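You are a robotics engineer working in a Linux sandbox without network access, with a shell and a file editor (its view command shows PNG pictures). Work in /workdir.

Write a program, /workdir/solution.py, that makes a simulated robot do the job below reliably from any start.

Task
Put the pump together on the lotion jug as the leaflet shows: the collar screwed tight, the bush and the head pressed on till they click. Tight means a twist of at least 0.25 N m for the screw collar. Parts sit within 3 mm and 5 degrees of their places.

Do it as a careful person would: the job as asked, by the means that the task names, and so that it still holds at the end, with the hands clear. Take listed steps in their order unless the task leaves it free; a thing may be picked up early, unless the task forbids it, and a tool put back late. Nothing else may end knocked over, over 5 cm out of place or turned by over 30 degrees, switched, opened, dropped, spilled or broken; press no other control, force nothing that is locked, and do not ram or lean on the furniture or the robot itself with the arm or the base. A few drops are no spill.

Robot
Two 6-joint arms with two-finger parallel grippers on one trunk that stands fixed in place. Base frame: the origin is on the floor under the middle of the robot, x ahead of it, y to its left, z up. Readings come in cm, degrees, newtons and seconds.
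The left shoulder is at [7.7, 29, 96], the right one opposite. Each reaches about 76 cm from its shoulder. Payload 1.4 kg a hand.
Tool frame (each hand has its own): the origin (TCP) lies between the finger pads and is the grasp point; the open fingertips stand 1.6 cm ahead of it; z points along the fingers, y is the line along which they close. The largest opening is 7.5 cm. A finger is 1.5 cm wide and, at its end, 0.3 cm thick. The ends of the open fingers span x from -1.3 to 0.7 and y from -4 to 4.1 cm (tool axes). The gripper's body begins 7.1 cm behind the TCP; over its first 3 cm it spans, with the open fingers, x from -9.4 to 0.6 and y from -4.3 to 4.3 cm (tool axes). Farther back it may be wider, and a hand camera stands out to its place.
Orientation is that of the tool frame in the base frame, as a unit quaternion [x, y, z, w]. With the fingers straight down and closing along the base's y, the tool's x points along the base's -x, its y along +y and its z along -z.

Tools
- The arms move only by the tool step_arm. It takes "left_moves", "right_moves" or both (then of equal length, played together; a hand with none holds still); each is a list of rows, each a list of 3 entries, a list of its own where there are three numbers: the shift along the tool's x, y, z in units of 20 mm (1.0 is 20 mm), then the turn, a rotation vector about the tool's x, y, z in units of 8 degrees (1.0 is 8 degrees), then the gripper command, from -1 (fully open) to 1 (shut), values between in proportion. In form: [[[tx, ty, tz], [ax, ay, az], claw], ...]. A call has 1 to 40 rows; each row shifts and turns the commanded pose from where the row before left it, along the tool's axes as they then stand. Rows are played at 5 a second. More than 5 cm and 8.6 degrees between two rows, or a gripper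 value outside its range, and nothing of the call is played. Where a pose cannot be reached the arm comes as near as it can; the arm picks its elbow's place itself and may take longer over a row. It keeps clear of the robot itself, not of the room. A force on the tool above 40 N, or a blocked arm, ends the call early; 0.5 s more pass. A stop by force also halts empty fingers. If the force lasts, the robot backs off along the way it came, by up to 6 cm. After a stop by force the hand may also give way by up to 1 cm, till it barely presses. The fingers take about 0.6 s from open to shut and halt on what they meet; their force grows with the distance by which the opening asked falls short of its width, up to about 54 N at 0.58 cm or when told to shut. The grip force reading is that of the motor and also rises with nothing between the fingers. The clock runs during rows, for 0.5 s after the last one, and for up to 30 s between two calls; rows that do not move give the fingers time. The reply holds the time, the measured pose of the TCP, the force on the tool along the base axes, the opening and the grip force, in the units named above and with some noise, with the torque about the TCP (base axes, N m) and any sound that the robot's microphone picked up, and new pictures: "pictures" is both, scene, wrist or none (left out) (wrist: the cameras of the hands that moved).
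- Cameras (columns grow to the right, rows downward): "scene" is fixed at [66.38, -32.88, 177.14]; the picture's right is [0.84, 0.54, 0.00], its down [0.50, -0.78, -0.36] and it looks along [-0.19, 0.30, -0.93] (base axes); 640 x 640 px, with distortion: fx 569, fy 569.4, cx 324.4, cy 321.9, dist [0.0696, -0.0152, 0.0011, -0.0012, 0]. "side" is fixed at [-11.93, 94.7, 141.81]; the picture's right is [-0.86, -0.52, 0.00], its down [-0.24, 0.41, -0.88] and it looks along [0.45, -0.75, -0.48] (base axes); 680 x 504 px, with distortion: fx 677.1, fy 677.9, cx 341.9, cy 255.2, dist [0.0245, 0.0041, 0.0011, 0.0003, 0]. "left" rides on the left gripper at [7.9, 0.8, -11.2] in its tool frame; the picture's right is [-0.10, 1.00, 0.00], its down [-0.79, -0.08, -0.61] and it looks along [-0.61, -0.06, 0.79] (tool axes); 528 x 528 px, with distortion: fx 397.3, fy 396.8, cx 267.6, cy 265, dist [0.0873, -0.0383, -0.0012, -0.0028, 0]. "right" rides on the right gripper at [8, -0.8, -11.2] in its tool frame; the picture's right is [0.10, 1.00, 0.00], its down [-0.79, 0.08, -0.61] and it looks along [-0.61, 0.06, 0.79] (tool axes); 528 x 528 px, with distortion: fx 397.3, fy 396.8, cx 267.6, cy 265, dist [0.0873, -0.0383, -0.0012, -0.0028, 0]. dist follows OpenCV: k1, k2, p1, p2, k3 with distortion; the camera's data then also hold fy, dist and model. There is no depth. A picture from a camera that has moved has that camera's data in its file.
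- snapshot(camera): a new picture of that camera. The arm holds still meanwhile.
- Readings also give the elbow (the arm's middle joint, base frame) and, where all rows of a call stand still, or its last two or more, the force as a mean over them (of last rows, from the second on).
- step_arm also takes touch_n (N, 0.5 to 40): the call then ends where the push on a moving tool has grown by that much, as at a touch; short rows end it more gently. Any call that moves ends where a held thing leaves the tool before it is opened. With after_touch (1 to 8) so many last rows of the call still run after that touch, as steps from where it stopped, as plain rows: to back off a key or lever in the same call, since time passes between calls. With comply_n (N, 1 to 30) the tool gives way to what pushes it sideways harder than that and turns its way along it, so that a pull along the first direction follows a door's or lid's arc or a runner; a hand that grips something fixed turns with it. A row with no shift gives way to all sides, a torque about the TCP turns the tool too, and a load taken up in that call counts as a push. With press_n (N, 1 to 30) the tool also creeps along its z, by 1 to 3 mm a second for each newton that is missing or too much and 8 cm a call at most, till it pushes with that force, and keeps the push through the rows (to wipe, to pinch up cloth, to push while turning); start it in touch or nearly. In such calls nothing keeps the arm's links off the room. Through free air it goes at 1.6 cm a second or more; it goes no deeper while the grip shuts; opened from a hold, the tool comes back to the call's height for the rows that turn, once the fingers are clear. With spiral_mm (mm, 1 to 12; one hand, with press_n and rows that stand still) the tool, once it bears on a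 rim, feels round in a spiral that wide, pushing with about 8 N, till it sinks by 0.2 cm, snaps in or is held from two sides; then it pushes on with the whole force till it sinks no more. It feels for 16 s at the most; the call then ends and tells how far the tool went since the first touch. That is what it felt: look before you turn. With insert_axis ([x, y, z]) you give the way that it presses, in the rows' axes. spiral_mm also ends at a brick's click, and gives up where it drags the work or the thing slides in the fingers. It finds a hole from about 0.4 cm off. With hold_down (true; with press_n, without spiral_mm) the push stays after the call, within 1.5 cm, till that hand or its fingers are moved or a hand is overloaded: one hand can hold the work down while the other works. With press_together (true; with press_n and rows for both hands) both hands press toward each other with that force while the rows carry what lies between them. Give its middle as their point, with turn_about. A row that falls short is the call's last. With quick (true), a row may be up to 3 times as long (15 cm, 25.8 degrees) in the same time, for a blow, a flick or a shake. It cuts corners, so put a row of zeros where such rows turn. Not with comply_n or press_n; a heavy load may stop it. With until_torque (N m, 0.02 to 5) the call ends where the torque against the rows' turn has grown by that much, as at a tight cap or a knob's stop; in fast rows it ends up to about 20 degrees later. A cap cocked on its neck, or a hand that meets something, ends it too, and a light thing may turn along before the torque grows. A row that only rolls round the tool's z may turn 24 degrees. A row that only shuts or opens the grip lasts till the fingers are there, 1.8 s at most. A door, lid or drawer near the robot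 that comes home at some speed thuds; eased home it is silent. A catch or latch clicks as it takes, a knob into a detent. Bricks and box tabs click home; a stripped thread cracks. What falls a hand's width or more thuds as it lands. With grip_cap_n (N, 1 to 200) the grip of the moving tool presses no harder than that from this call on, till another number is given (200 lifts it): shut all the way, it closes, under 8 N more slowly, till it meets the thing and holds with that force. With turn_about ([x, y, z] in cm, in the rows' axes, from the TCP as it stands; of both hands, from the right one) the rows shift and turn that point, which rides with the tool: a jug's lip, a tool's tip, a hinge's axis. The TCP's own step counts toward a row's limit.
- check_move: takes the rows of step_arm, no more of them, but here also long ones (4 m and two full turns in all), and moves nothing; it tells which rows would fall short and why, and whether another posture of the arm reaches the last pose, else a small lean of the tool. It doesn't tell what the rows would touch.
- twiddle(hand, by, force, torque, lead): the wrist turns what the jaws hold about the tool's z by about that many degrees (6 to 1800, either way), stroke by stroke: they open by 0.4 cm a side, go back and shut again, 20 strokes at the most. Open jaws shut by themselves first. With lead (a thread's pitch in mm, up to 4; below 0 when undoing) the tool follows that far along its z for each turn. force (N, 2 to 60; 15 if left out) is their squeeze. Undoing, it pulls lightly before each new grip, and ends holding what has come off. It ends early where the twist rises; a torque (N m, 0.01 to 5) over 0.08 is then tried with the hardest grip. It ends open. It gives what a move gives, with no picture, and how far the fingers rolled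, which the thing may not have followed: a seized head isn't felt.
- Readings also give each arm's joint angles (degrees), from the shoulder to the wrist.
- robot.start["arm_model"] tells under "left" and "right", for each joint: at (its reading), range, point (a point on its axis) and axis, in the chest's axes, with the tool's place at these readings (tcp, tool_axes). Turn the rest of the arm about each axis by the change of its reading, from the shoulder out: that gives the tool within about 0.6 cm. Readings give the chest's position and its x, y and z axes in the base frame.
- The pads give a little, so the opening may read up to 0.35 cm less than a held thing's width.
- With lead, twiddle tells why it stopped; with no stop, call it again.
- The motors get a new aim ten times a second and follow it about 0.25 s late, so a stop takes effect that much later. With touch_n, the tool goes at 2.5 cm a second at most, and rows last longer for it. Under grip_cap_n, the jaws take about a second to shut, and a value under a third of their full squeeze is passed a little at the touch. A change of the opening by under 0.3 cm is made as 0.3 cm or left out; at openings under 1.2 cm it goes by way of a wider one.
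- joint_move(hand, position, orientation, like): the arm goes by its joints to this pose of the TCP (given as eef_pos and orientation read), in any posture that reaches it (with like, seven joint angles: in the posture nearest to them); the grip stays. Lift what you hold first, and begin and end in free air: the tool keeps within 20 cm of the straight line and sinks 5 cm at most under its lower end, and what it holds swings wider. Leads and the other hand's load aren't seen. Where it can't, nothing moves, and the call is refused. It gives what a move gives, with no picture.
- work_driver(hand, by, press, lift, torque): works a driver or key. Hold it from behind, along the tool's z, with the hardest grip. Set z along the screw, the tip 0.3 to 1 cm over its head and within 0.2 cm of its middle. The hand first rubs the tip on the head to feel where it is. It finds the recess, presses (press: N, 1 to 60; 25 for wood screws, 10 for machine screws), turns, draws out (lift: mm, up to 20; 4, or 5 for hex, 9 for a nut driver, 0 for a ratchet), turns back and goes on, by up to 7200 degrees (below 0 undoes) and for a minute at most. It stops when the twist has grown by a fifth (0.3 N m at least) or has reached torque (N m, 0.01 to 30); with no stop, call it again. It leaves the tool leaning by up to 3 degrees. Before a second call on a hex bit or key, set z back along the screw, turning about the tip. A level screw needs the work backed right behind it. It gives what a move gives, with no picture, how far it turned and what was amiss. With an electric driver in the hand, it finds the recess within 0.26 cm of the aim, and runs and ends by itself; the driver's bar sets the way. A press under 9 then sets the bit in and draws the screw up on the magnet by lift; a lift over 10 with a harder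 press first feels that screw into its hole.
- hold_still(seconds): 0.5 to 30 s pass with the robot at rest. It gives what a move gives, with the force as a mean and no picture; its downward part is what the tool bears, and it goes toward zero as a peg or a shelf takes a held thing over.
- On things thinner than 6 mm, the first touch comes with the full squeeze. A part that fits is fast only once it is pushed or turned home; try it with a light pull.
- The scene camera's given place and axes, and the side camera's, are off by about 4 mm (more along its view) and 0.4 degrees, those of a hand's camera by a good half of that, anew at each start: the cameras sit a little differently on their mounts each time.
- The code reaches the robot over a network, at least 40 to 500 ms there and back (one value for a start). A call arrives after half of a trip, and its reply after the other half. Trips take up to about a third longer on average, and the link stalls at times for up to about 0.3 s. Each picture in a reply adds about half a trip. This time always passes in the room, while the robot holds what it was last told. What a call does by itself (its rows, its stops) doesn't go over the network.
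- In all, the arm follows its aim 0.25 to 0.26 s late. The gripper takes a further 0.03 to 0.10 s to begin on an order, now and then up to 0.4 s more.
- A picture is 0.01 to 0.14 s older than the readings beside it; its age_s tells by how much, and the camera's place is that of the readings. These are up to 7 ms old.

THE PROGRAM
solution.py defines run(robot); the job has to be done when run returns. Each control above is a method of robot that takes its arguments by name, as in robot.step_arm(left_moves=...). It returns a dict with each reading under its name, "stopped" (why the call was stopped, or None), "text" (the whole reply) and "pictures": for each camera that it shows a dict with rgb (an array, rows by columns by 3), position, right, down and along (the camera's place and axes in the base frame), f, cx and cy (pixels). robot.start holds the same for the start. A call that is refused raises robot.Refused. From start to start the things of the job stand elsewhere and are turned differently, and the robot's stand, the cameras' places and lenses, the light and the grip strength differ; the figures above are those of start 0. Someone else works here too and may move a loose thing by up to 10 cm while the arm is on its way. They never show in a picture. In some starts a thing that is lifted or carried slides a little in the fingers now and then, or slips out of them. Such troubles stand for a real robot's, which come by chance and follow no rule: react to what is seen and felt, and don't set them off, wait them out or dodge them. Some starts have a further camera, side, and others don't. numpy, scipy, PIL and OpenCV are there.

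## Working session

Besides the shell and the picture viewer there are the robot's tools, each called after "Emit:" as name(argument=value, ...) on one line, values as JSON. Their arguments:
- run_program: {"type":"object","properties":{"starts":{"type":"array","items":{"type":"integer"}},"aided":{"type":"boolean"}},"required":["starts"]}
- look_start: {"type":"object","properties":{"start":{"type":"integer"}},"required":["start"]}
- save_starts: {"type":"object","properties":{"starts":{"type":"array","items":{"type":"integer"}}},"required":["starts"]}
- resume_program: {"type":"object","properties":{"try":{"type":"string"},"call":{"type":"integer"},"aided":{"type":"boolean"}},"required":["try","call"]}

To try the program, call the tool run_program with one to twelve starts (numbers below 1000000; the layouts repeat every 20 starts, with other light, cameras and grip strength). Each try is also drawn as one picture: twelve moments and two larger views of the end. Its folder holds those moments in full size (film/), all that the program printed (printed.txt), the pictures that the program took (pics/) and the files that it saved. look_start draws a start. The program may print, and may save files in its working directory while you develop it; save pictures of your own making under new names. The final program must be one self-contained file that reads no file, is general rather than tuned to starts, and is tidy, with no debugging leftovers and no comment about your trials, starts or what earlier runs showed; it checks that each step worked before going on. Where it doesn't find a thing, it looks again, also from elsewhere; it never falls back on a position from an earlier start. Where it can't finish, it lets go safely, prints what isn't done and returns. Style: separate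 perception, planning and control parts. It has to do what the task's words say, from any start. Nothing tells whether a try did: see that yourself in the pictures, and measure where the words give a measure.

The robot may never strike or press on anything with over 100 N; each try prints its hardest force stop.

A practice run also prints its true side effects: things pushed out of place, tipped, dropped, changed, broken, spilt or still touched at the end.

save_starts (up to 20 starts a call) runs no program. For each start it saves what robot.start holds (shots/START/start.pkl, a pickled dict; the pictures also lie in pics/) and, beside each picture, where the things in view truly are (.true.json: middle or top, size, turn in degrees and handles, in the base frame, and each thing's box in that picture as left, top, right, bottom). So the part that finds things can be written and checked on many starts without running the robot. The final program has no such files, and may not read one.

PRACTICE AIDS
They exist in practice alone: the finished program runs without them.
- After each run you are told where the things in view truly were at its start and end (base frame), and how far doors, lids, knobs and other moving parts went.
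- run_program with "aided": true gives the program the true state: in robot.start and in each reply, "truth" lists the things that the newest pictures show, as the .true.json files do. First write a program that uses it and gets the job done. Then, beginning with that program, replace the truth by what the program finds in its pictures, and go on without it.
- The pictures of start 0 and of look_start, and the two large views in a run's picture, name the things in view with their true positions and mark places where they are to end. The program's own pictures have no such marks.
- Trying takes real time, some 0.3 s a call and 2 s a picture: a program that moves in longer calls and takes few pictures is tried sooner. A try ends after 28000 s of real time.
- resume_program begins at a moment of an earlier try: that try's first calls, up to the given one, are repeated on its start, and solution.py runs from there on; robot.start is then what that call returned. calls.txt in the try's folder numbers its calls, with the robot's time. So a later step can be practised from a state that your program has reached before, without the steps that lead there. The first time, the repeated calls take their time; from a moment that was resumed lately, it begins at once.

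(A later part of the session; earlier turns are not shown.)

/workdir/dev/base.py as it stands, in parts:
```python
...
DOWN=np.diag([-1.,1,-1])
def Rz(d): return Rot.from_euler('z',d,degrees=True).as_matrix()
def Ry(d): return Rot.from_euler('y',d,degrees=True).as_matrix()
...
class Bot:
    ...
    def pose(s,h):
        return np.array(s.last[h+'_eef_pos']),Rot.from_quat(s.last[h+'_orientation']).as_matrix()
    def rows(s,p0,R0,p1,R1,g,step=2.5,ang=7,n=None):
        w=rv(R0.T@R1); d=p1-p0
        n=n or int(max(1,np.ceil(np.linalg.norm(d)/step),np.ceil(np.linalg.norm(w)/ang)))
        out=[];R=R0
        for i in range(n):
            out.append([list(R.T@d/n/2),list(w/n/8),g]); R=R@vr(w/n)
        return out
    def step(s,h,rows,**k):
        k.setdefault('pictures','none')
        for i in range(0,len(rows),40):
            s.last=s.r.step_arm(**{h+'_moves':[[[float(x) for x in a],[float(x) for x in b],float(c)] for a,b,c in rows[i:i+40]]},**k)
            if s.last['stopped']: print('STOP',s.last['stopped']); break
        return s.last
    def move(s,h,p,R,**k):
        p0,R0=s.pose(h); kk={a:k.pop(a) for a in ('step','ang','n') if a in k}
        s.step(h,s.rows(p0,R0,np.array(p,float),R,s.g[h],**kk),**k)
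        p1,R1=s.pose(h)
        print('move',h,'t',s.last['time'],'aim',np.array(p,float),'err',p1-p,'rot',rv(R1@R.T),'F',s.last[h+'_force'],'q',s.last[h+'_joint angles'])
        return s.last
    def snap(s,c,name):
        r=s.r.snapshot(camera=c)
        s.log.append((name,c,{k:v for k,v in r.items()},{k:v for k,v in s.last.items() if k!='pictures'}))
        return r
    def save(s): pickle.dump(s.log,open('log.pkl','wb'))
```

Emit:
run_program(starts=[0], aided=true)

```text
start 0: the program ran to its end; ended at 14 s after 19 calls; force stops 0; side effects: none; picture: runs/002_start0/film.png
truly, at the start (base frame, cm): neck gasket middle [40.5, 14.1, 75.7], turned -87.0 degrees; pump barrel middle [53.3, 12.4, 76.5], turned 94.0 degrees; steel ball middle [49.6, 34.1, 75.5], turned -85.0 degrees; pump spring middle [34.6, 32.7, 77.0], turned -92.0 degrees; pump piston middle [44.9, 29.1, 78.3], turned 63.0 degrees; blue ball middle [36.7, -37.3, 75.4], turned -35.0 degrees; lock clip middle [62.8, -36.6, 75.0], turned 19.0 degrees; guide bush middle [47.0, -24.0, 75.7], turned 98.0 degrees; screw collar middle [53.6, -18.5, 75.9], turned 55.0 degrees; pump head middle [43.3, -40.1, 76.2], turned -123.0 degrees; parts board middle [47.0, 21.5, 76.1], turned -87.0 degrees; lotion jug middle [47.5, -3.0, 80.9], turned -90.0 degrees; jug holder middle [47.5, -3.0, 75.5], turned -90.0 degrees; parts board middle [45.4, -29.6, 75.0], turned -83.0 degrees
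truly, at the end (base frame, cm): neck gasket middle [40.5, 14.1, 75.7], turned -87.0 degrees; pump barrel middle [53.3, 12.4, 76.5], turned 94.0 degrees; steel ball middle [49.6, 34.1, 75.5], turned -85.0 degrees; pump spring middle [34.6, 32.7, 77.0], turned -92.0 degrees; pump piston middle [44.9, 29.1, 78.3], turned 63.0 degrees; blue ball middle [36.7, -37.3, 75.4], turned -35.0 degrees; lock clip middle [62.8, -36.6, 75.0], turned 19.0 degrees; guide bush middle [47.0, -24.0, 75.7], turned 98.0 degrees; screw collar middle [53.6, -18.5, 75.9], turned 55.0 degrees; pump head middle [43.3, -40.1, 76.2], turned -123.0 degrees; parts board middle [47.0, 21.5, 76.1], turned -87.0 degrees; lotion jug middle [47.5, -3.0, 80.9], turned -90.0 degrees; jug holder middle [47.5, -3.0, 75.5], turned -90.0 degrees; parts board middle [45.4, -29.6, 75.0], turned -83.0 degrees; leaflet middle [84.5, 3.0, 87.3], turned -83.0 degrees
0.05 -0.1 ] rot [-0.23 -1.03 -0.57] F [-1.6, 1.7, -1.8] q [30.9, 26.7, 0.0, 67.0, 85.4, 90.3, 30.2]
time: 1.2
left_eef_pos: [35.21, 10.05, 99.9]
left_orientation: [0.005, 1.0, -0.002, 0.009]
left_force: [-1.6, 1.7, -1.8]
left_ft_torque: [0.04, -0.02, -0.05]
left_grip_width: 7.5
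left_grasp_force: 0.1
left_joint angles: [30.9, 26.7, 0.0, 67.0, 85.4, 90.3, 30.2]
left_elbow: [17.9, 22.91, 119.6]
right_eef_pos: [26.78, -44.58, 100.64]
right_orientation: [0.005, 1.0, -0.001, -0.004]
right_force: [0.1, -0.8, 0.6]
right_ft_torque: [0.02, -0.02, -0.01]
right_grip_width: 7.5
right_grasp_force: 0.0
right_joint angles: [-29.9, 4.7, 0.0, 93.8, 81.9, 90.3, -29.3]
right_elbow: [9.61, -32.1, 122.3]
left joints allow a turn about the tool's z of: [150.0, -90.0]
chest position: [0.01, -0.01, 96.0]
chest axes: [[1.0, 0.0, 0.0], [0.0, 1.0, 0.0], [0.0, 0.0, 1.0]]
move left t 1.9 aim [ 35.  10. 100.] err [0.   0.14 0.05] rot [0.34 0.11 0.  ] F [-2.7, 2.7, -1.6] q [30.9, 27.5, 0.0, 65.7, 87.1, 90.2, 30.9]
(array([ 34.89,  10.15, 100.06]), array([[-1.  , -0.  , -0.01],
       [-0.  ,  1.  ,  0.01],
       [ 0.01,  0.01, -1.  ]]))
(array([ 34.89,  10.15, 100.06]), array([[-1.  , -0.  , -0.01],
       [-0.  ,  1.  ,  0.01],
       [ 0.01,  0.01, -1.  ]]))
move left t 6.6 aim [66. 10. 97.] err [-4.28 -0.15  0.16] rot [-0.79  6.32  0.42] F [-1.3, 0.3, 0.5] q [22.2, 61.8, 0.0, 17.7, 63.8, 103.3, 18.5]
move left t 7.4 aim [66. -1. 97.] err [-4.05 10.65  0.2 ] rot [-0.79  5.74  0.42] F [-1.6, 0.5, 0.5] q [22.5, 62.8, 0.0, 16.0, 64.0, 103.7, 18.5]
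move left t 8.2 aim [ 66. -12.  97.] err [-4.03 21.44  0.2 ] rot [-0.81  5.38  0.16] F [-0.6, 1.2, 0.5] q [22.7, 63.4, 0.0, 14.8, 64.3, 103.8, 18.6]
taken dict_keys(['stopped', 'text', 'taken', 'truth', 'pictures'])
move left t 9.1 aim [ 69. -14.  89.] err [-7.11 23.12  7.92] rot [-0.41  5.63  0.08] F [-1.3, 0.3, 1.0] q [23.1, 63.8, 0.0, 14.7, 64.4, 104.2, 18.6]
move left t 10.0 aim [69. -6. 89.] err [-7.11 14.97  7.62] rot [-0.26  5.74  0.02] F [-1.5, 0.5, 1.7] q [23.3, 64.2, 0.0, 14.5, 64.3, 104.3, 18.6]
move left t 10.8 aim [69.  2. 89.] err [-6.89  6.7   7.25] rot [-0.36  5.38 -0.03] F [-1.4, 0.4, 0.9] q [23.4, 64.8, 0.0, 14.4, 63.6, 104.4, 18.7]
move left t 12.1 aim [69. 10. 89.] err [-4.17 -0.79  4.36] rot [-0.54  2.91  0.4 ] F [-0.5, 0.0, 1.5] q [22.1, 68.9, 0.0, 14.3, 56.8, 104.5, 17.4]
move left t 14.3 aim [ 45.  20. 100.] err [ 5.25 -2.49 -2.09] rot [  0.57 -11.36   0.34] F [5.1, -1.8, 1.4] q [15.6, 50.3, 0.0, 31.4, 87.6, 93.7, 15.6]
```

```bash
cd /workdir; ls -R runs/002_start0 | head -60; head -3 runs/002_start0/printed.txt | cut -c1-900; cat runs/002_start0/calls.txt | cut -c1-200 | head
```

```text
runs/002_start0:
calls.txt
film
film.png
log.pkl
pics
printed.txt
solution.py

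runs/002_start0/film:
00_0s.png
01_0s.png
02_7s.png
03_7s.png
04_7s.png
05_7s.png
06_12s.png
07_12s.png
08_12s.png
09_12s.png
10_14s.png
11_14s.png

runs/002_start0/pics:
000_left.json
000_left.png
000_right.json
000_right.png
000_scene.json
000_scene.png
000_side.json
000_side.png
007_left.json
007_left.png
009_left.json
009_left.png
011_left.json
011_left.png
013_left.json
013_left.png
015_left.json
015_left.png
017_left.json
017_left.png
020_left.json
020_left.png
/workdir/runs/002_start0 ['.link', 'solution.py', 'printed.txt', 'pics'] 3.13.15 (main, Aug  5 2026, 12:25:43) [GCC 15.3.0] True ['Refused', '__class__', '__delattr__', '__dict__', '__dir__', '__doc__', '__eq__', '__firstlineno__', '__format__', '__ge__', '__getattr__', '__getattribute__', '__getstate__', '__gt__', '__hash__', '__init__', '__init_subclass__', '__le__', '__lt__', '__module__', '__ne__', '__new__', '__reduce__', '__reduce_ex__', '__repr__', '__setattr__', '__sizeof__', '__static_attributes__', '__str__', '__subclasshook__', '__weakref__', '_answer', '_n', 'start']
move left t 1.2 aim [ 35.  10. 100.] err [ 0.21  0.05 -0.1 ] rot [-0.23 -1.03 -0.57] F [-1.6, 1.7, -1.8] q [30.9, 26.7, 0.0, 67.0, 85.4, 90.3, 30.2]
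time: 1.2
1 1.2 s step_arm
2 1.9 s step_arm
3 2.7 s step_arm
4 3.5 s step_arm
5 6.6 s step_arm
6 6.6 s snapshot
7 7.4 s step_arm
8 7.5 s snapshot
9 8.2 s step_arm
10 8.3 s snapshot
```

```bash
cd /workdir; python3 -c "
import cv2,numpy as np
a=[cv2.resize(cv2.imread(f'runs/002_start0/pics/{n}_left.png')[::-1,::-1],None,fx=1.5,fy=1.5,interpolation=cv2.INTER_CUBIC) for n in ('007','020')]
cv2.imwrite('pics/v.png',np.hstack(a))"
```

```text
(no output)
```

View /workdir/pics/v.png

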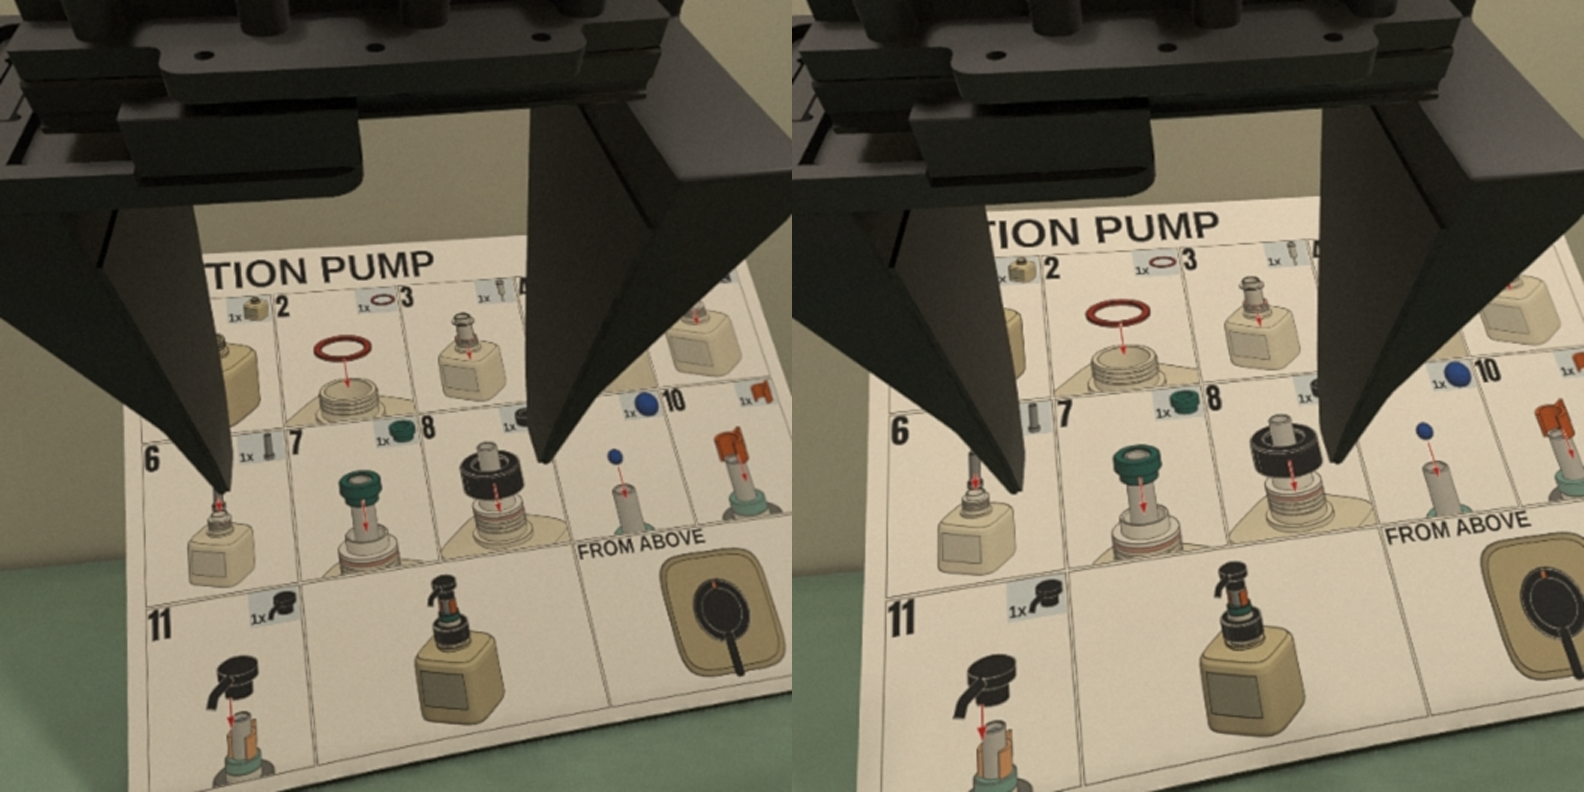

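```bash
cd /workdir; cat > dev/kin.py <<'E'
class Kin:
    def __init__(s,m,chest=(0,0,96.)):
        k=[0,1,3,4,5,6]
        s.at=np.array(m['at'])[k]; s.rng=np.array(m['range'])[k]
        s.pt=np.array(m['point'])[k]+chest; a=np.array(m['axis'])[k]; s.ax=a/np.linalg.norm(a,axis=1)[:,None]
        s.tcp=np.array(m['tcp'])+chest
        s.R0=Rot.from_matrix(np.array(m['tool_axes']).T).as_matrix()
    def fk(s,q,jac=False):
        R=np.eye(3);t=np.zeros(3);P=[];A=[]
        for i in range(6):
            P.append(R@s.pt[i]+t);A.append(R@s.ax[i])
            Ri=cv2.Rodrigues(s.ax[i]*np.radians(q[i]-s.at[i]))[0]
            t=R@(s.pt[i]-Ri@s.pt[i])+t;R=R@Ri
        p=R@s.tcp+t;R=R@s.R0
        if not jac: return p,R
        P=np.array(P);A=np.array(A)
        return p,R,np.vstack([np.cross(A,p-P).T*np.pi/180,A.T]),P
    def ik(s,p,R,q0=None,margin=2):
        q=np.array(q0 if q0 is not None else [0,40,60,60,90,0],float)
        for it in range(60):
            pp,RR,J,_=s.fk(q,True)
            e=np.r_[p-pp,np.degrees(cv2.Rodrigues(R@RR.T)[0].ravel())]
            if np.abs(e).max()<0.01: break
            W=np.array([1,1,1,.3,.3,.3])
            J=J*W[:,None]
            dq=np.linalg.solve(J.T@J+1e-4*np.eye(6),J.T@(e*W))
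            dq*=min(1,20/np.abs(dq).max())
            q=np.clip(q+dq,s.rng[:,0]+margin,s.rng[:,1]-margin)
        return q,np.abs(e).max()<0.05
E
cat > dev/t1.py <<'E'
exec(open('dev/base.py').read());exec(open('dev/kin.py').read())
st=pickle.load(open('shots/0/start.pkl','rb'))
K=Kin(st['arm_model']['left'])
print(K.fk([30.9,26.7,67.0,85.4,90.3,30.2])[0],[35.21, 10.05, 99.9])
print(K.fk([22.2,61.8,17.7,63.8,103.3,18.5])[0],[61.72,9.85,97.16])
p,R,J,P=K.fk([0,0,90,90,90,0],True);print(p,R,P)
for z in (76,90,95,100,105):
  for tilt in (-30,-15,0,15,30,45,60,75,90):
    ok=[x for x in range(10,90) if K.ik(np.array([x,30.,z]),Ry(-tilt)@DOWN)[1]]
    print(z,tilt,(ok[0],ok[-1]) if ok else None)
E
python3 dev/t1.py
```

```text
[35.17 10.06 99.89] [35.21, 10.05, 99.9]
[61.75  9.91 97.17] [61.72, 9.85, 97.16]
[ 28.1   30.   104.37] [[-1.  0. -0.]
 [ 0.  1.  0.]
 [ 0.  0. -1.]] [[  6.    30.    91.91]
 [  8.    29.99  96.  ]
 [  8.    30.   122.4 ]
 [ 32.5   30.   128.4 ]
 [ 36.45  30.   121.  ]
 [ 32.5   29.99 117.47]]
76 -30 (10, 41)
76 -15 (10, 48)
76 0 (13, 55)
76 15 (19, 61)
76 30 (26, 67)
76 45 (32, 73)
76 60 (38, 78)
76 75 (53, 80)
76 90 (65, 81)
90 -30 (10, 31)
90 -15 (10, 41)
90 0 (10, 51)
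90 15 (10, 58)
90 30 (11, 64)
90 45 (18, 71)
90 60 (25, 77)
90 75 (39, 81)
90 90 (54, 83)
95 -30 (14, 17)
95 -15 (11, 34)
95 0 (10, 47)
95 15 (10, 55)
95 30 (10, 62)
95 45 (14, 69)
95 60 (22, 76)
95 75 (28, 80)
95 90 (41, 83)
100 -30 None
100 -15 None
100 0 (17, 40)
100 15 (14, 52)
100 30 (12, 60)
100 45 (11, 67)
100 60 (18, 74)
100 75 (26, 79)
100 90 (37, 83)
105 -30 None
105 -15 None
105 0 None
105 15 (20, 46)
105 30 (15, 56)
105 45 (12, 64)
105 60 (11, 71)
105 75 (22, 77)
105 90 (29, 81)
```

```bash
cd /workdir; cat >> dev/kin.py <<'E'
def tool(az,tilt,roll=0): return Rz(az)@Ry(-tilt)@DOWN@Rz(roll)
class Bot2(Bot):
    def __init__(s,robot):
        super().__init__(robot); s.K={h:Kin(robot.start['arm_model'][h]) for h in ('left','right')}
    def q(s,h): return np.array(s.last[h+'_joint angles'])[[0,1,3,4,5,6]]
    def az(s,h,p): return np.degrees(np.arctan2(p[1]-(30 if h=='left' else -30),p[0]-6))
    def go(s,h,p,R,**k):
        p=np.array(p,float)
        q,ok=s.K[h].ik(p,R,s.q(h))
        if not ok: print('UNREACH',h,p); return False
        q0=s.q(h); n=int(np.ceil(np.abs(q-q0).max()/4))+1
        pa,Ra=s.K[h].fk(q0); rows=[]
        for i in range(1,n+1):
            pb,Rb=s.K[h].fk(q0+(q-q0)*i/n); rows+=s.rows(pa,Ra,pb,Rb,s.g[h],step=4.5,ang=8); pa,Ra=pb,Rb
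        s.step(h,rows,**k)
        s.move(h,p,R)
        return True
E
cat dev/base.py dev/kin.py > solution.py; cat >> solution.py <<'E'
def run(robot):
    b=Bot2(robot)
    b.go('right',[30,-35,102],tool(0,20))
    for y in (8,-2):
        b.go('left',[56,y,96],tool(0,45)); b.snap('left','leaf')
    b.go('left',[30,35,102],tool(0,20))
    for y,x,z in ((-10,59,96),(-18,60,96),(-18,57,90),(-10,56,90),(-2,55,90)):
        b.go('right',[x,y,z],tool(0,45)); b.snap('right','leaf')
    b.save()
E

```

```text
(no output)
```

Emit:
run_program(starts=[10])

```text
start 10: the program ran to its end; ended at 40 s after 25 calls; force stops 0; side effects: none; picture: runs/003_start10/film.png
truly, at the start (base frame, cm): neck gasket middle [29.5, 18.5, 75.7], turned -100.0 degrees; pump barrel middle [47.0, 18.6, 76.4], turned 60.0 degrees; steel ball middle [40.5, 24.5, 75.5], turned 129.0 degrees; pump spring middle [43.6, 32.9, 77.0], turned 96.0 degrees; pump piston middle [44.6, 10.3, 78.3], turned 119.0 degrees; blue ball middle [34.5, -34.5, 75.4], turned 44.0 degrees; lock clip middle [34.1, -40.5, 75.8], turned -152.0 degrees; guide bush middle [27.1, -30.8, 75.7], turned -11.0 degrees; screw collar middle [30.8, -48.9, 75.9], turned 134.0 degrees; pump head middle [51.0, -42.9, 76.2], turned 136.0 degrees; lotion jug middle [37.5, -8.0, 80.9], turned -90.0 degrees; jug holder middle [37.5, -8.0, 75.5], turned -90.0 degrees; parts board middle [37.6, 24.2, 76.1], turned -100.0 degrees; parts board middle [38.2, -36.9, 75.0], turned -86.0 degrees; leaflet middle [69.7, -6.0, 87.3], turned -86.0 degrees
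truly, at the end (base frame, cm): neck gasket middle [29.5, 18.5, 75.7], turned -100.0 degrees; pump barrel middle [47.0, 18.6, 76.4], turned 60.0 degrees; steel ball middle [40.5, 24.5, 75.5], turned 129.0 degrees; pump spring middle [43.6, 32.9, 77.0], turned 96.0 degrees; pump piston middle [44.6, 10.3, 78.3], turned 119.0 degrees; blue ball middle [34.5, -34.5, 75.4], turned 44.0 degrees; lock clip middle [34.1, -40.5, 75.8], turned -152.0 degrees; guide bush middle [27.1, -30.8, 75.7], turned -11.0 degrees; screw collar middle [30.8, -48.9, 75.9], turned 134.0 degrees; pump head middle [51.0, -42.9, 76.2], turned 136.0 degrees; leaflet middle [69.7, -6.0, 87.3], turned -86.0 degrees; lotion jug middle [37.5, -8.0, 80.9], turned -90.0 degrees; jug holder middle [37.5, -8.0, 75.5], turned -90.0 degrees; parts board middle [37.6, 24.2, 76.1], turned -100.0 degrees; parts board middle [38.2, -36.9, 75.0], turned -86.0 degrees
move right t 4.1 aim [ 30. -35. 102.] err [ 0.06  0.04 -0.05] rot [-0.42 -0.28  0.39] F [2.0, -0.7, 0.9] q [-12.2, -14.1, 0.0, 107.8, 66.4, 86.0, -12.1]
move left t 8.9 aim [56.  8. 96.] err [ 0.19 -0.06  0.17] rot [-0.34 -0.39  0.23] F [0.6, -0.4, 2.0] q [28.0, 34.1, 0.0, 72.8, 31.2, 109.5, 20.8]
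move left t 13.6 aim [56. -2. 96.] err [ 0.11  0.06 -0.05] rot [ 0.2  -0.18  0.7 ] F [-4.6, 4.3, -0.1] q [37.7, 52.7, 0.0, 40.4, 48.6, 116.3, 29.1]
move left t 19.8 aim [ 30.  35. 102.] err [-0.59 -0.12 -0.18] rot [-0.07  1.11 -0.25] F [2.2, 0.0, 1.7] q [-12.5, -14.1, 0.0, 107.8, 67.9, 85.9, -12.0]
move right t 24.8 aim [ 59. -10.  96.] err [0.1  0.15 0.11] rot [ 0.04 -0.28 -0.11] F [0.1, -0.5, 1.7] q [24.4, 38.7, 0.0, 65.5, 33.2, 107.1, 17.8]
move right t 28.3 aim [ 60. -18.  96.] err [0.24 0.08 0.09] rot [ 0.15 -0.65 -0.06] F [-0.1, 0.2, -2.8] q [14.9, 33.6, 0.0, 74.4, 27.2, 100.5, 10.6]
move right t 32.1 aim [ 57. -18.  90.] err [0.04 0.   0.14] rot [ 0.01 -0.03  0.87] F [-1.2, -0.8, -1.2] q [15.7, 29.8, 0.0, 93.8, 12.2, 100.4, 10.6]
move right t 35.5 aim [ 56. -10.  90.] err [0.13 0.   0.09] rot [ 0.11 -0.18 -0.57] F [-3.5, -2.8, -0.3] q [25.8, 34.4, 0.0, 86.3, 17.2, 108.3, 19.3]
move right t 39.2 aim [55. -2. 90.] err [ 0.01 -0.05 -0.13] rot [-0.42  0.33 -0.18] F [1.8, 0.2, 0.6] q [34.8, 42.6, 0.0, 72.4, 26.2, 114.1, 26.2]
```

```bash
cd /workdir; ls runs/003_start10/pics | grep png; python3 -c "
import cv2,numpy as np,glob
f=sorted(glob.glob('runs/003_start10/pics/0*.png'))[4:]
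a=[cv2.resize(cv2.imread(n)[::-1,::-1][130:],None,fx=1.5,fy=1.5,interpolation=cv2.INTER_CUBIC) for n in f]
cv2.imwrite('pics/v.png',np.vstack([np.hstack([a[1],a[3]]),np.hstack([a[4],a[6]])]))"
```

```text
000_left.png
000_right.png
000_scene.png
000_side.png
006_left.png
010_left.png
017_right.png
020_right.png
024_right.png
027_right.png
031_right.png
```

View /workdir/pics/v.png

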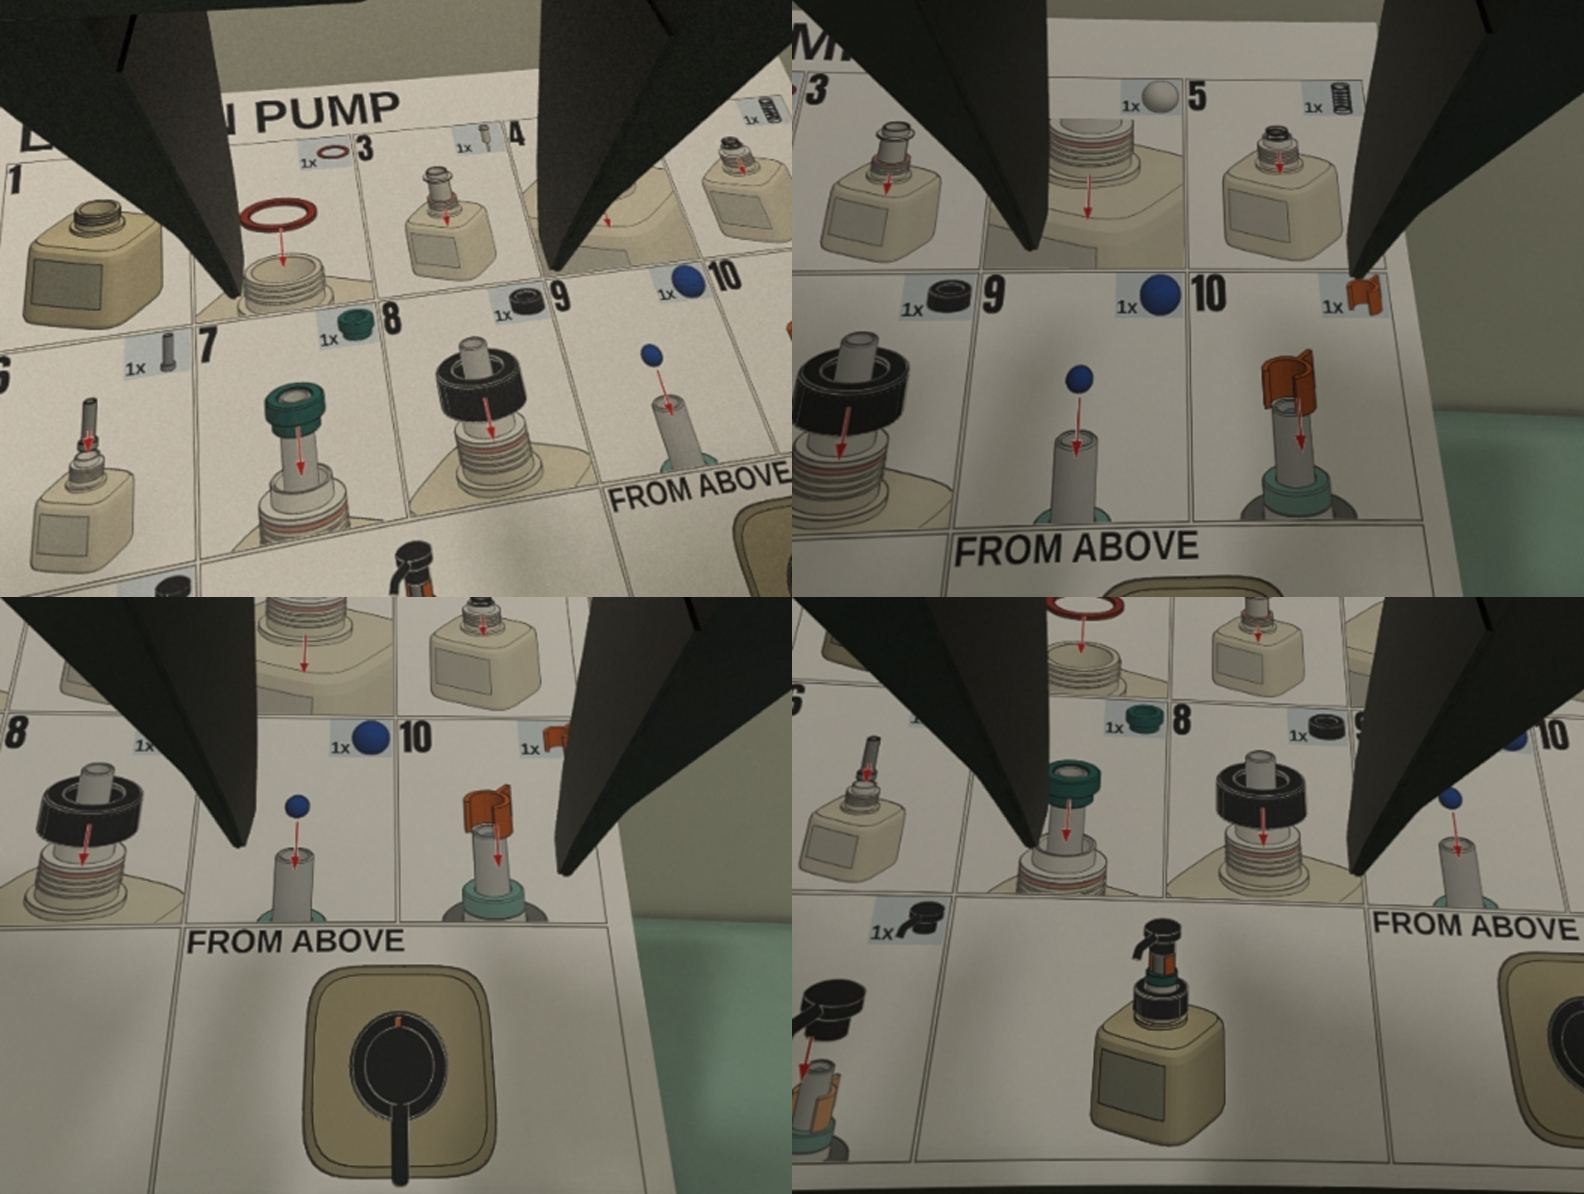

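```bash
cd /workdir; cat dev/base.py dev/kin.py > solution.py; cat >> solution.py <<'E'
def run(robot):
    b=Bot2(robot)
    T={}
    for t in robot.start['truth'] if isinstance(robot.start['truth'],list) else robot.start['truth']['things']: T[t['name']]=np.array(t['centre'])
    for h,names in (('left',['neck gasket','pump spring','pump piston','steel ball','pump barrel','lotion jug']),('right',['screw collar','guide bush','blue ball','pump head','lock clip','lotion jug'])):
        for n in names:
            c=T[n].copy()
            if n=='lotion jug': c[2]=86
            for tilt,back in ((10,8 if n in('pump piston','steel ball') else 6),(40,8 if n in('steel ball','blue ball','neck gasket') else 6)):
                for dt in (0,10,20,30):
                    R=tool(b.az(h,c),tilt+dt)
                    p=c-R@np.array([1.0,0,back])
                    if b.K[h].ik(p,R,b.q(h))[1]: break
                pp,RR=b.pose(h)
                if np.linalg.norm((pp-p)[:2])>7:
                    b.go(h,[pp[0],pp[1],max(pp[2],93)],tool(b.az(h,pp),30)); b.go(h,[p[0],p[1],max(p[2],93)],tool(b.az(h,p),30))
                b.go(h,p,R); b.snap(h,n)
        b.go(h,[30,35 if h=='left' else -35,102],tool(0,20))
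    b.snap('scene','s')
    b.save()
E

```

```text
(no output)
```

Emit:
run_program(starts=[0], aided=true)

```text
start 0: the program ran to its end; ended at 175 s after 121 calls; force stops 0; side effects: none; picture: runs/004_start0/film.png
truly, at the start (base frame, cm): neck gasket middle [40.5, 14.1, 75.7], turned -87.0 degrees; pump barrel middle [53.3, 12.4, 76.5], turned 94.0 degrees; steel ball middle [49.6, 34.1, 75.5], turned -85.0 degrees; pump spring middle [34.6, 32.7, 77.0], turned -92.0 degrees; pump piston middle [44.9, 29.1, 78.3], turned 63.0 degrees; blue ball middle [36.7, -37.3, 75.4], turned -35.0 degrees; lock clip middle [62.8, -36.6, 75.0], turned 19.0 degrees; guide bush middle [47.0, -24.0, 75.7], turned 98.0 degrees; screw collar middle [53.6, -18.5, 75.9], turned 55.0 degrees; pump head middle [43.3, -40.1, 76.2], turned -123.0 degrees; parts board middle [47.0, 21.5, 76.1], turned -87.0 degrees; lotion jug middle [47.5, -3.0, 80.9], turned -90.0 degrees; jug holder middle [47.5, -3.0, 75.5], turned -90.0 degrees; parts board middle [45.4, -29.6, 75.0], turned -83.0 degrees
truly, at the end (base frame, cm): neck gasket middle [40.5, 14.1, 75.7], turned -87.0 degrees; pump barrel middle [53.3, 11.8, 76.5], turned 94.0 degrees; steel ball middle [49.6, 34.1, 75.5], turned -85.0 degrees; pump spring middle [34.6, 32.7, 77.0], turned -92.0 degrees; pump piston middle [45.0, 29.1, 78.3], turned 62.0 degrees; blue ball middle [36.7, -37.3, 75.4], turned -35.0 degrees; lock clip middle [62.8, -36.6, 75.0], turned 19.0 degrees; guide bush middle [47.0, -24.0, 75.7], turned 98.0 degrees; screw collar middle [53.6, -18.5, 75.9], turned 55.0 degrees; pump head middle [43.3, -40.1, 76.2], turned -123.0 degrees; parts board middle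 [45.4, -29.6, 75.0], turned -83.0 degrees; parts board middle [47.0, 21.5, 76.1], turned -87.0 degrees; lotion jug middle [47.5, -3.0, 80.9], turned -90.0 degrees; jug holder middle [47.5, -3.0, 75.5], turned -90.0 degrees
 right t 118.6 aim [ 36.64 -37.29  93.  ] err [-0.21 -0.04  0.01] rot [0.01 0.36 0.17] F [2.3, -1.2, 1.4] q [-13.6, -7.0, 0.0, 124.9, 32.5, 89.8, -0.4]
move right t 121.5 aim [ 36.64 -37.29  81.48] err [ 0.25 -0.01  0.08] rot [-0.11 -0.16 -0.12] F [-0.1, -0.7, 1.5] q [-13.3, 20.6, 0.0, 118.9, 30.3, 90.0, 0.2]
move right t 125.3 aim [ 32.44 -36.29  82.17] err [0.23 0.01 0.15] rot [-0.03 -0.88  0.08] F [1.3, -0.2, -0.1] q [-13.4, -8.4, 0.0, 160.2, -12.5, 89.9, 0.0]
move right t 129.3 aim [ 32.67 -36.28  93.  ] err [-0.11  0.03  0.13] rot [ 0.06  0.24 -0.18] F [0.8, 0.4, -1.1] q [-13.2, -16.6, 0.0, 132.1, 34.8, 90.1, 0.2]
move right t 132.2 aim [ 43.24 -40.09  93.  ] err [-0.02 -0.    0.12] rot [-0.04  0.05 -0.22] F [-2.5, 1.0, 0.3] q [-15.1, 8.5, 0.0, 108.9, 32.8, 90.1, 0.2]
move right t 135.1 aim [ 43.24 -40.09  82.28] err [ 0.05 -0.08  0.03] rot [-0.13  0.3  -0.09] F [-3.8, 1.1, 0.0] q [-15.2, 33.1, 0.0, 97.4, 39.8, 90.2, 0.1]
move right t 139.5 aim [ 40.32 -39.29  81.44] err [ 0.06 -0.09  0.04] rot [ 0.16 -0.51  0.07] F [2.5, 0.7, -1.4] q [-15.5, 11.2, 0.0, 142.4, -14.0, 89.5, -0.1]
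move right t 143.5 aim [ 40.38 -39.38  93.  ] err [-0.04  0.18  0.24] rot [-0.13  0.09  0.24] F [-2.7, 0.5, -1.1] q [-15.0, 2.0, 0.0, 115.9, 32.2, 90.2, 0.1]
move right t 148.9 aim [ 61.7  -36.47  93.  ] err [-0.06 -0.05 -0.04] rot [ 0.03  0.03 -0.13] F [-3.6, -0.2, 0.0] q [-6.7, 52.3, 0.0, 42.7, 55.0, 90.0, 0.1]
move right t 151.5 aim [ 61.7  -36.47  80.98] err [ 0.03  0.01 -0.26] rot [-0.02  0.17  0.22] F [3.4, 0.1, -0.6] q [-6.6, 70.4, 0.0, 33.4, 56.4, 90.1, -0.1]
move right t 156.1 aim [ 59.73 -36.24  80.24] err [ 0.05 -0.07  0.09] rot [-0.1  -0.42  0.13] F [4.4, -0.3, -1.5] q [-6.7, 44.5, 0.0, 91.2, 3.9, 89.9, -0.2]
move right t 160.1 aim [ 59.78 -36.31  93.  ] err [0.04 0.01 0.5 ] rot [-0.03 -0.44  0.04] F [-5.7, 1.2, -0.7] q [-6.7, 45.0, 0.0, 54.7, 49.9, 89.9, -0.1]
move right t 163.8 aim [46.57 -3.61 93.  ] err [-0.07  0.08  0.  ] rot [ 0.36  0.76 -0.18] F [4.3, 2.8, 1.1] q [32.9, 30.2, 0.0, 79.8, 40.4, 89.4, 0.4]
move right t 166.5 aim [46.57 -3.61 91.98] err [-0.11 -0.07 -0.09] rot [-0.37  0.32 -0.06] F [-4.0, -2.2, -1.4] q [33.1, 40.5, 0.0, 63.3, 56.6, 90.2, 0.1]
move right t 170.3 aim [44.91 -4.69 91.24] err [-0.05 -0.1  -0.1 ] rot [ 0.09 -0.13  0.12] F [2.6, 3.1, -0.9] q [33.0, 18.8, 0.0, 105.1, 16.0, 89.9, -0.2]
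move right t 174.5 aim [ 30. -35. 102.] err [-0.22  0.19 -0.11] rot [0.68 0.08 0.12] F [1.8, -0.2, -0.2] q [-12.7, -14.1, 0.0, 107.8, 67.0, 85.0, -11.9]
```

```bash
cd /workdir; python3 -c "
import cv2,numpy as np,glob,pickle
L=pickle.load(open('runs/004_start0/log.pkl','rb'))
print([l[0] for l in L])
a=[cv2.resize(l[2]['pictures'][l[1]]['rgb'][::-1,::-1,::-1][228:,114:414],None,fx=1.75,fy=1.75,interpolation=cv2.INTER_CUBIC) for l in L[:-1]]
a=[(255*(x/255.)**0.7).astype('uint8') for x in a]
cv2.imwrite('pics/v.png',np.vstack([np.hstack(a[i:i+4]) for i in (0,4,8)]))
cv2.imwrite('pics/v2.png',np.vstack([np.hstack(a[i:i+4]) for i in (12,16,20)]))
"
```

```text
['neck gasket', 'neck gasket', 'pump spring', 'pump spring', 'pump piston', 'pump piston', 'steel ball', 'steel ball', 'pump barrel', 'pump barrel', 'lotion jug', 'lotion jug', 'screw collar', 'screw collar', 'guide bush', 'guide bush', 'blue ball', 'blue ball', 'pump head', 'pump head', 'lock clip', 'lock clip', 'lotion jug', 'lotion jug', 's']
```

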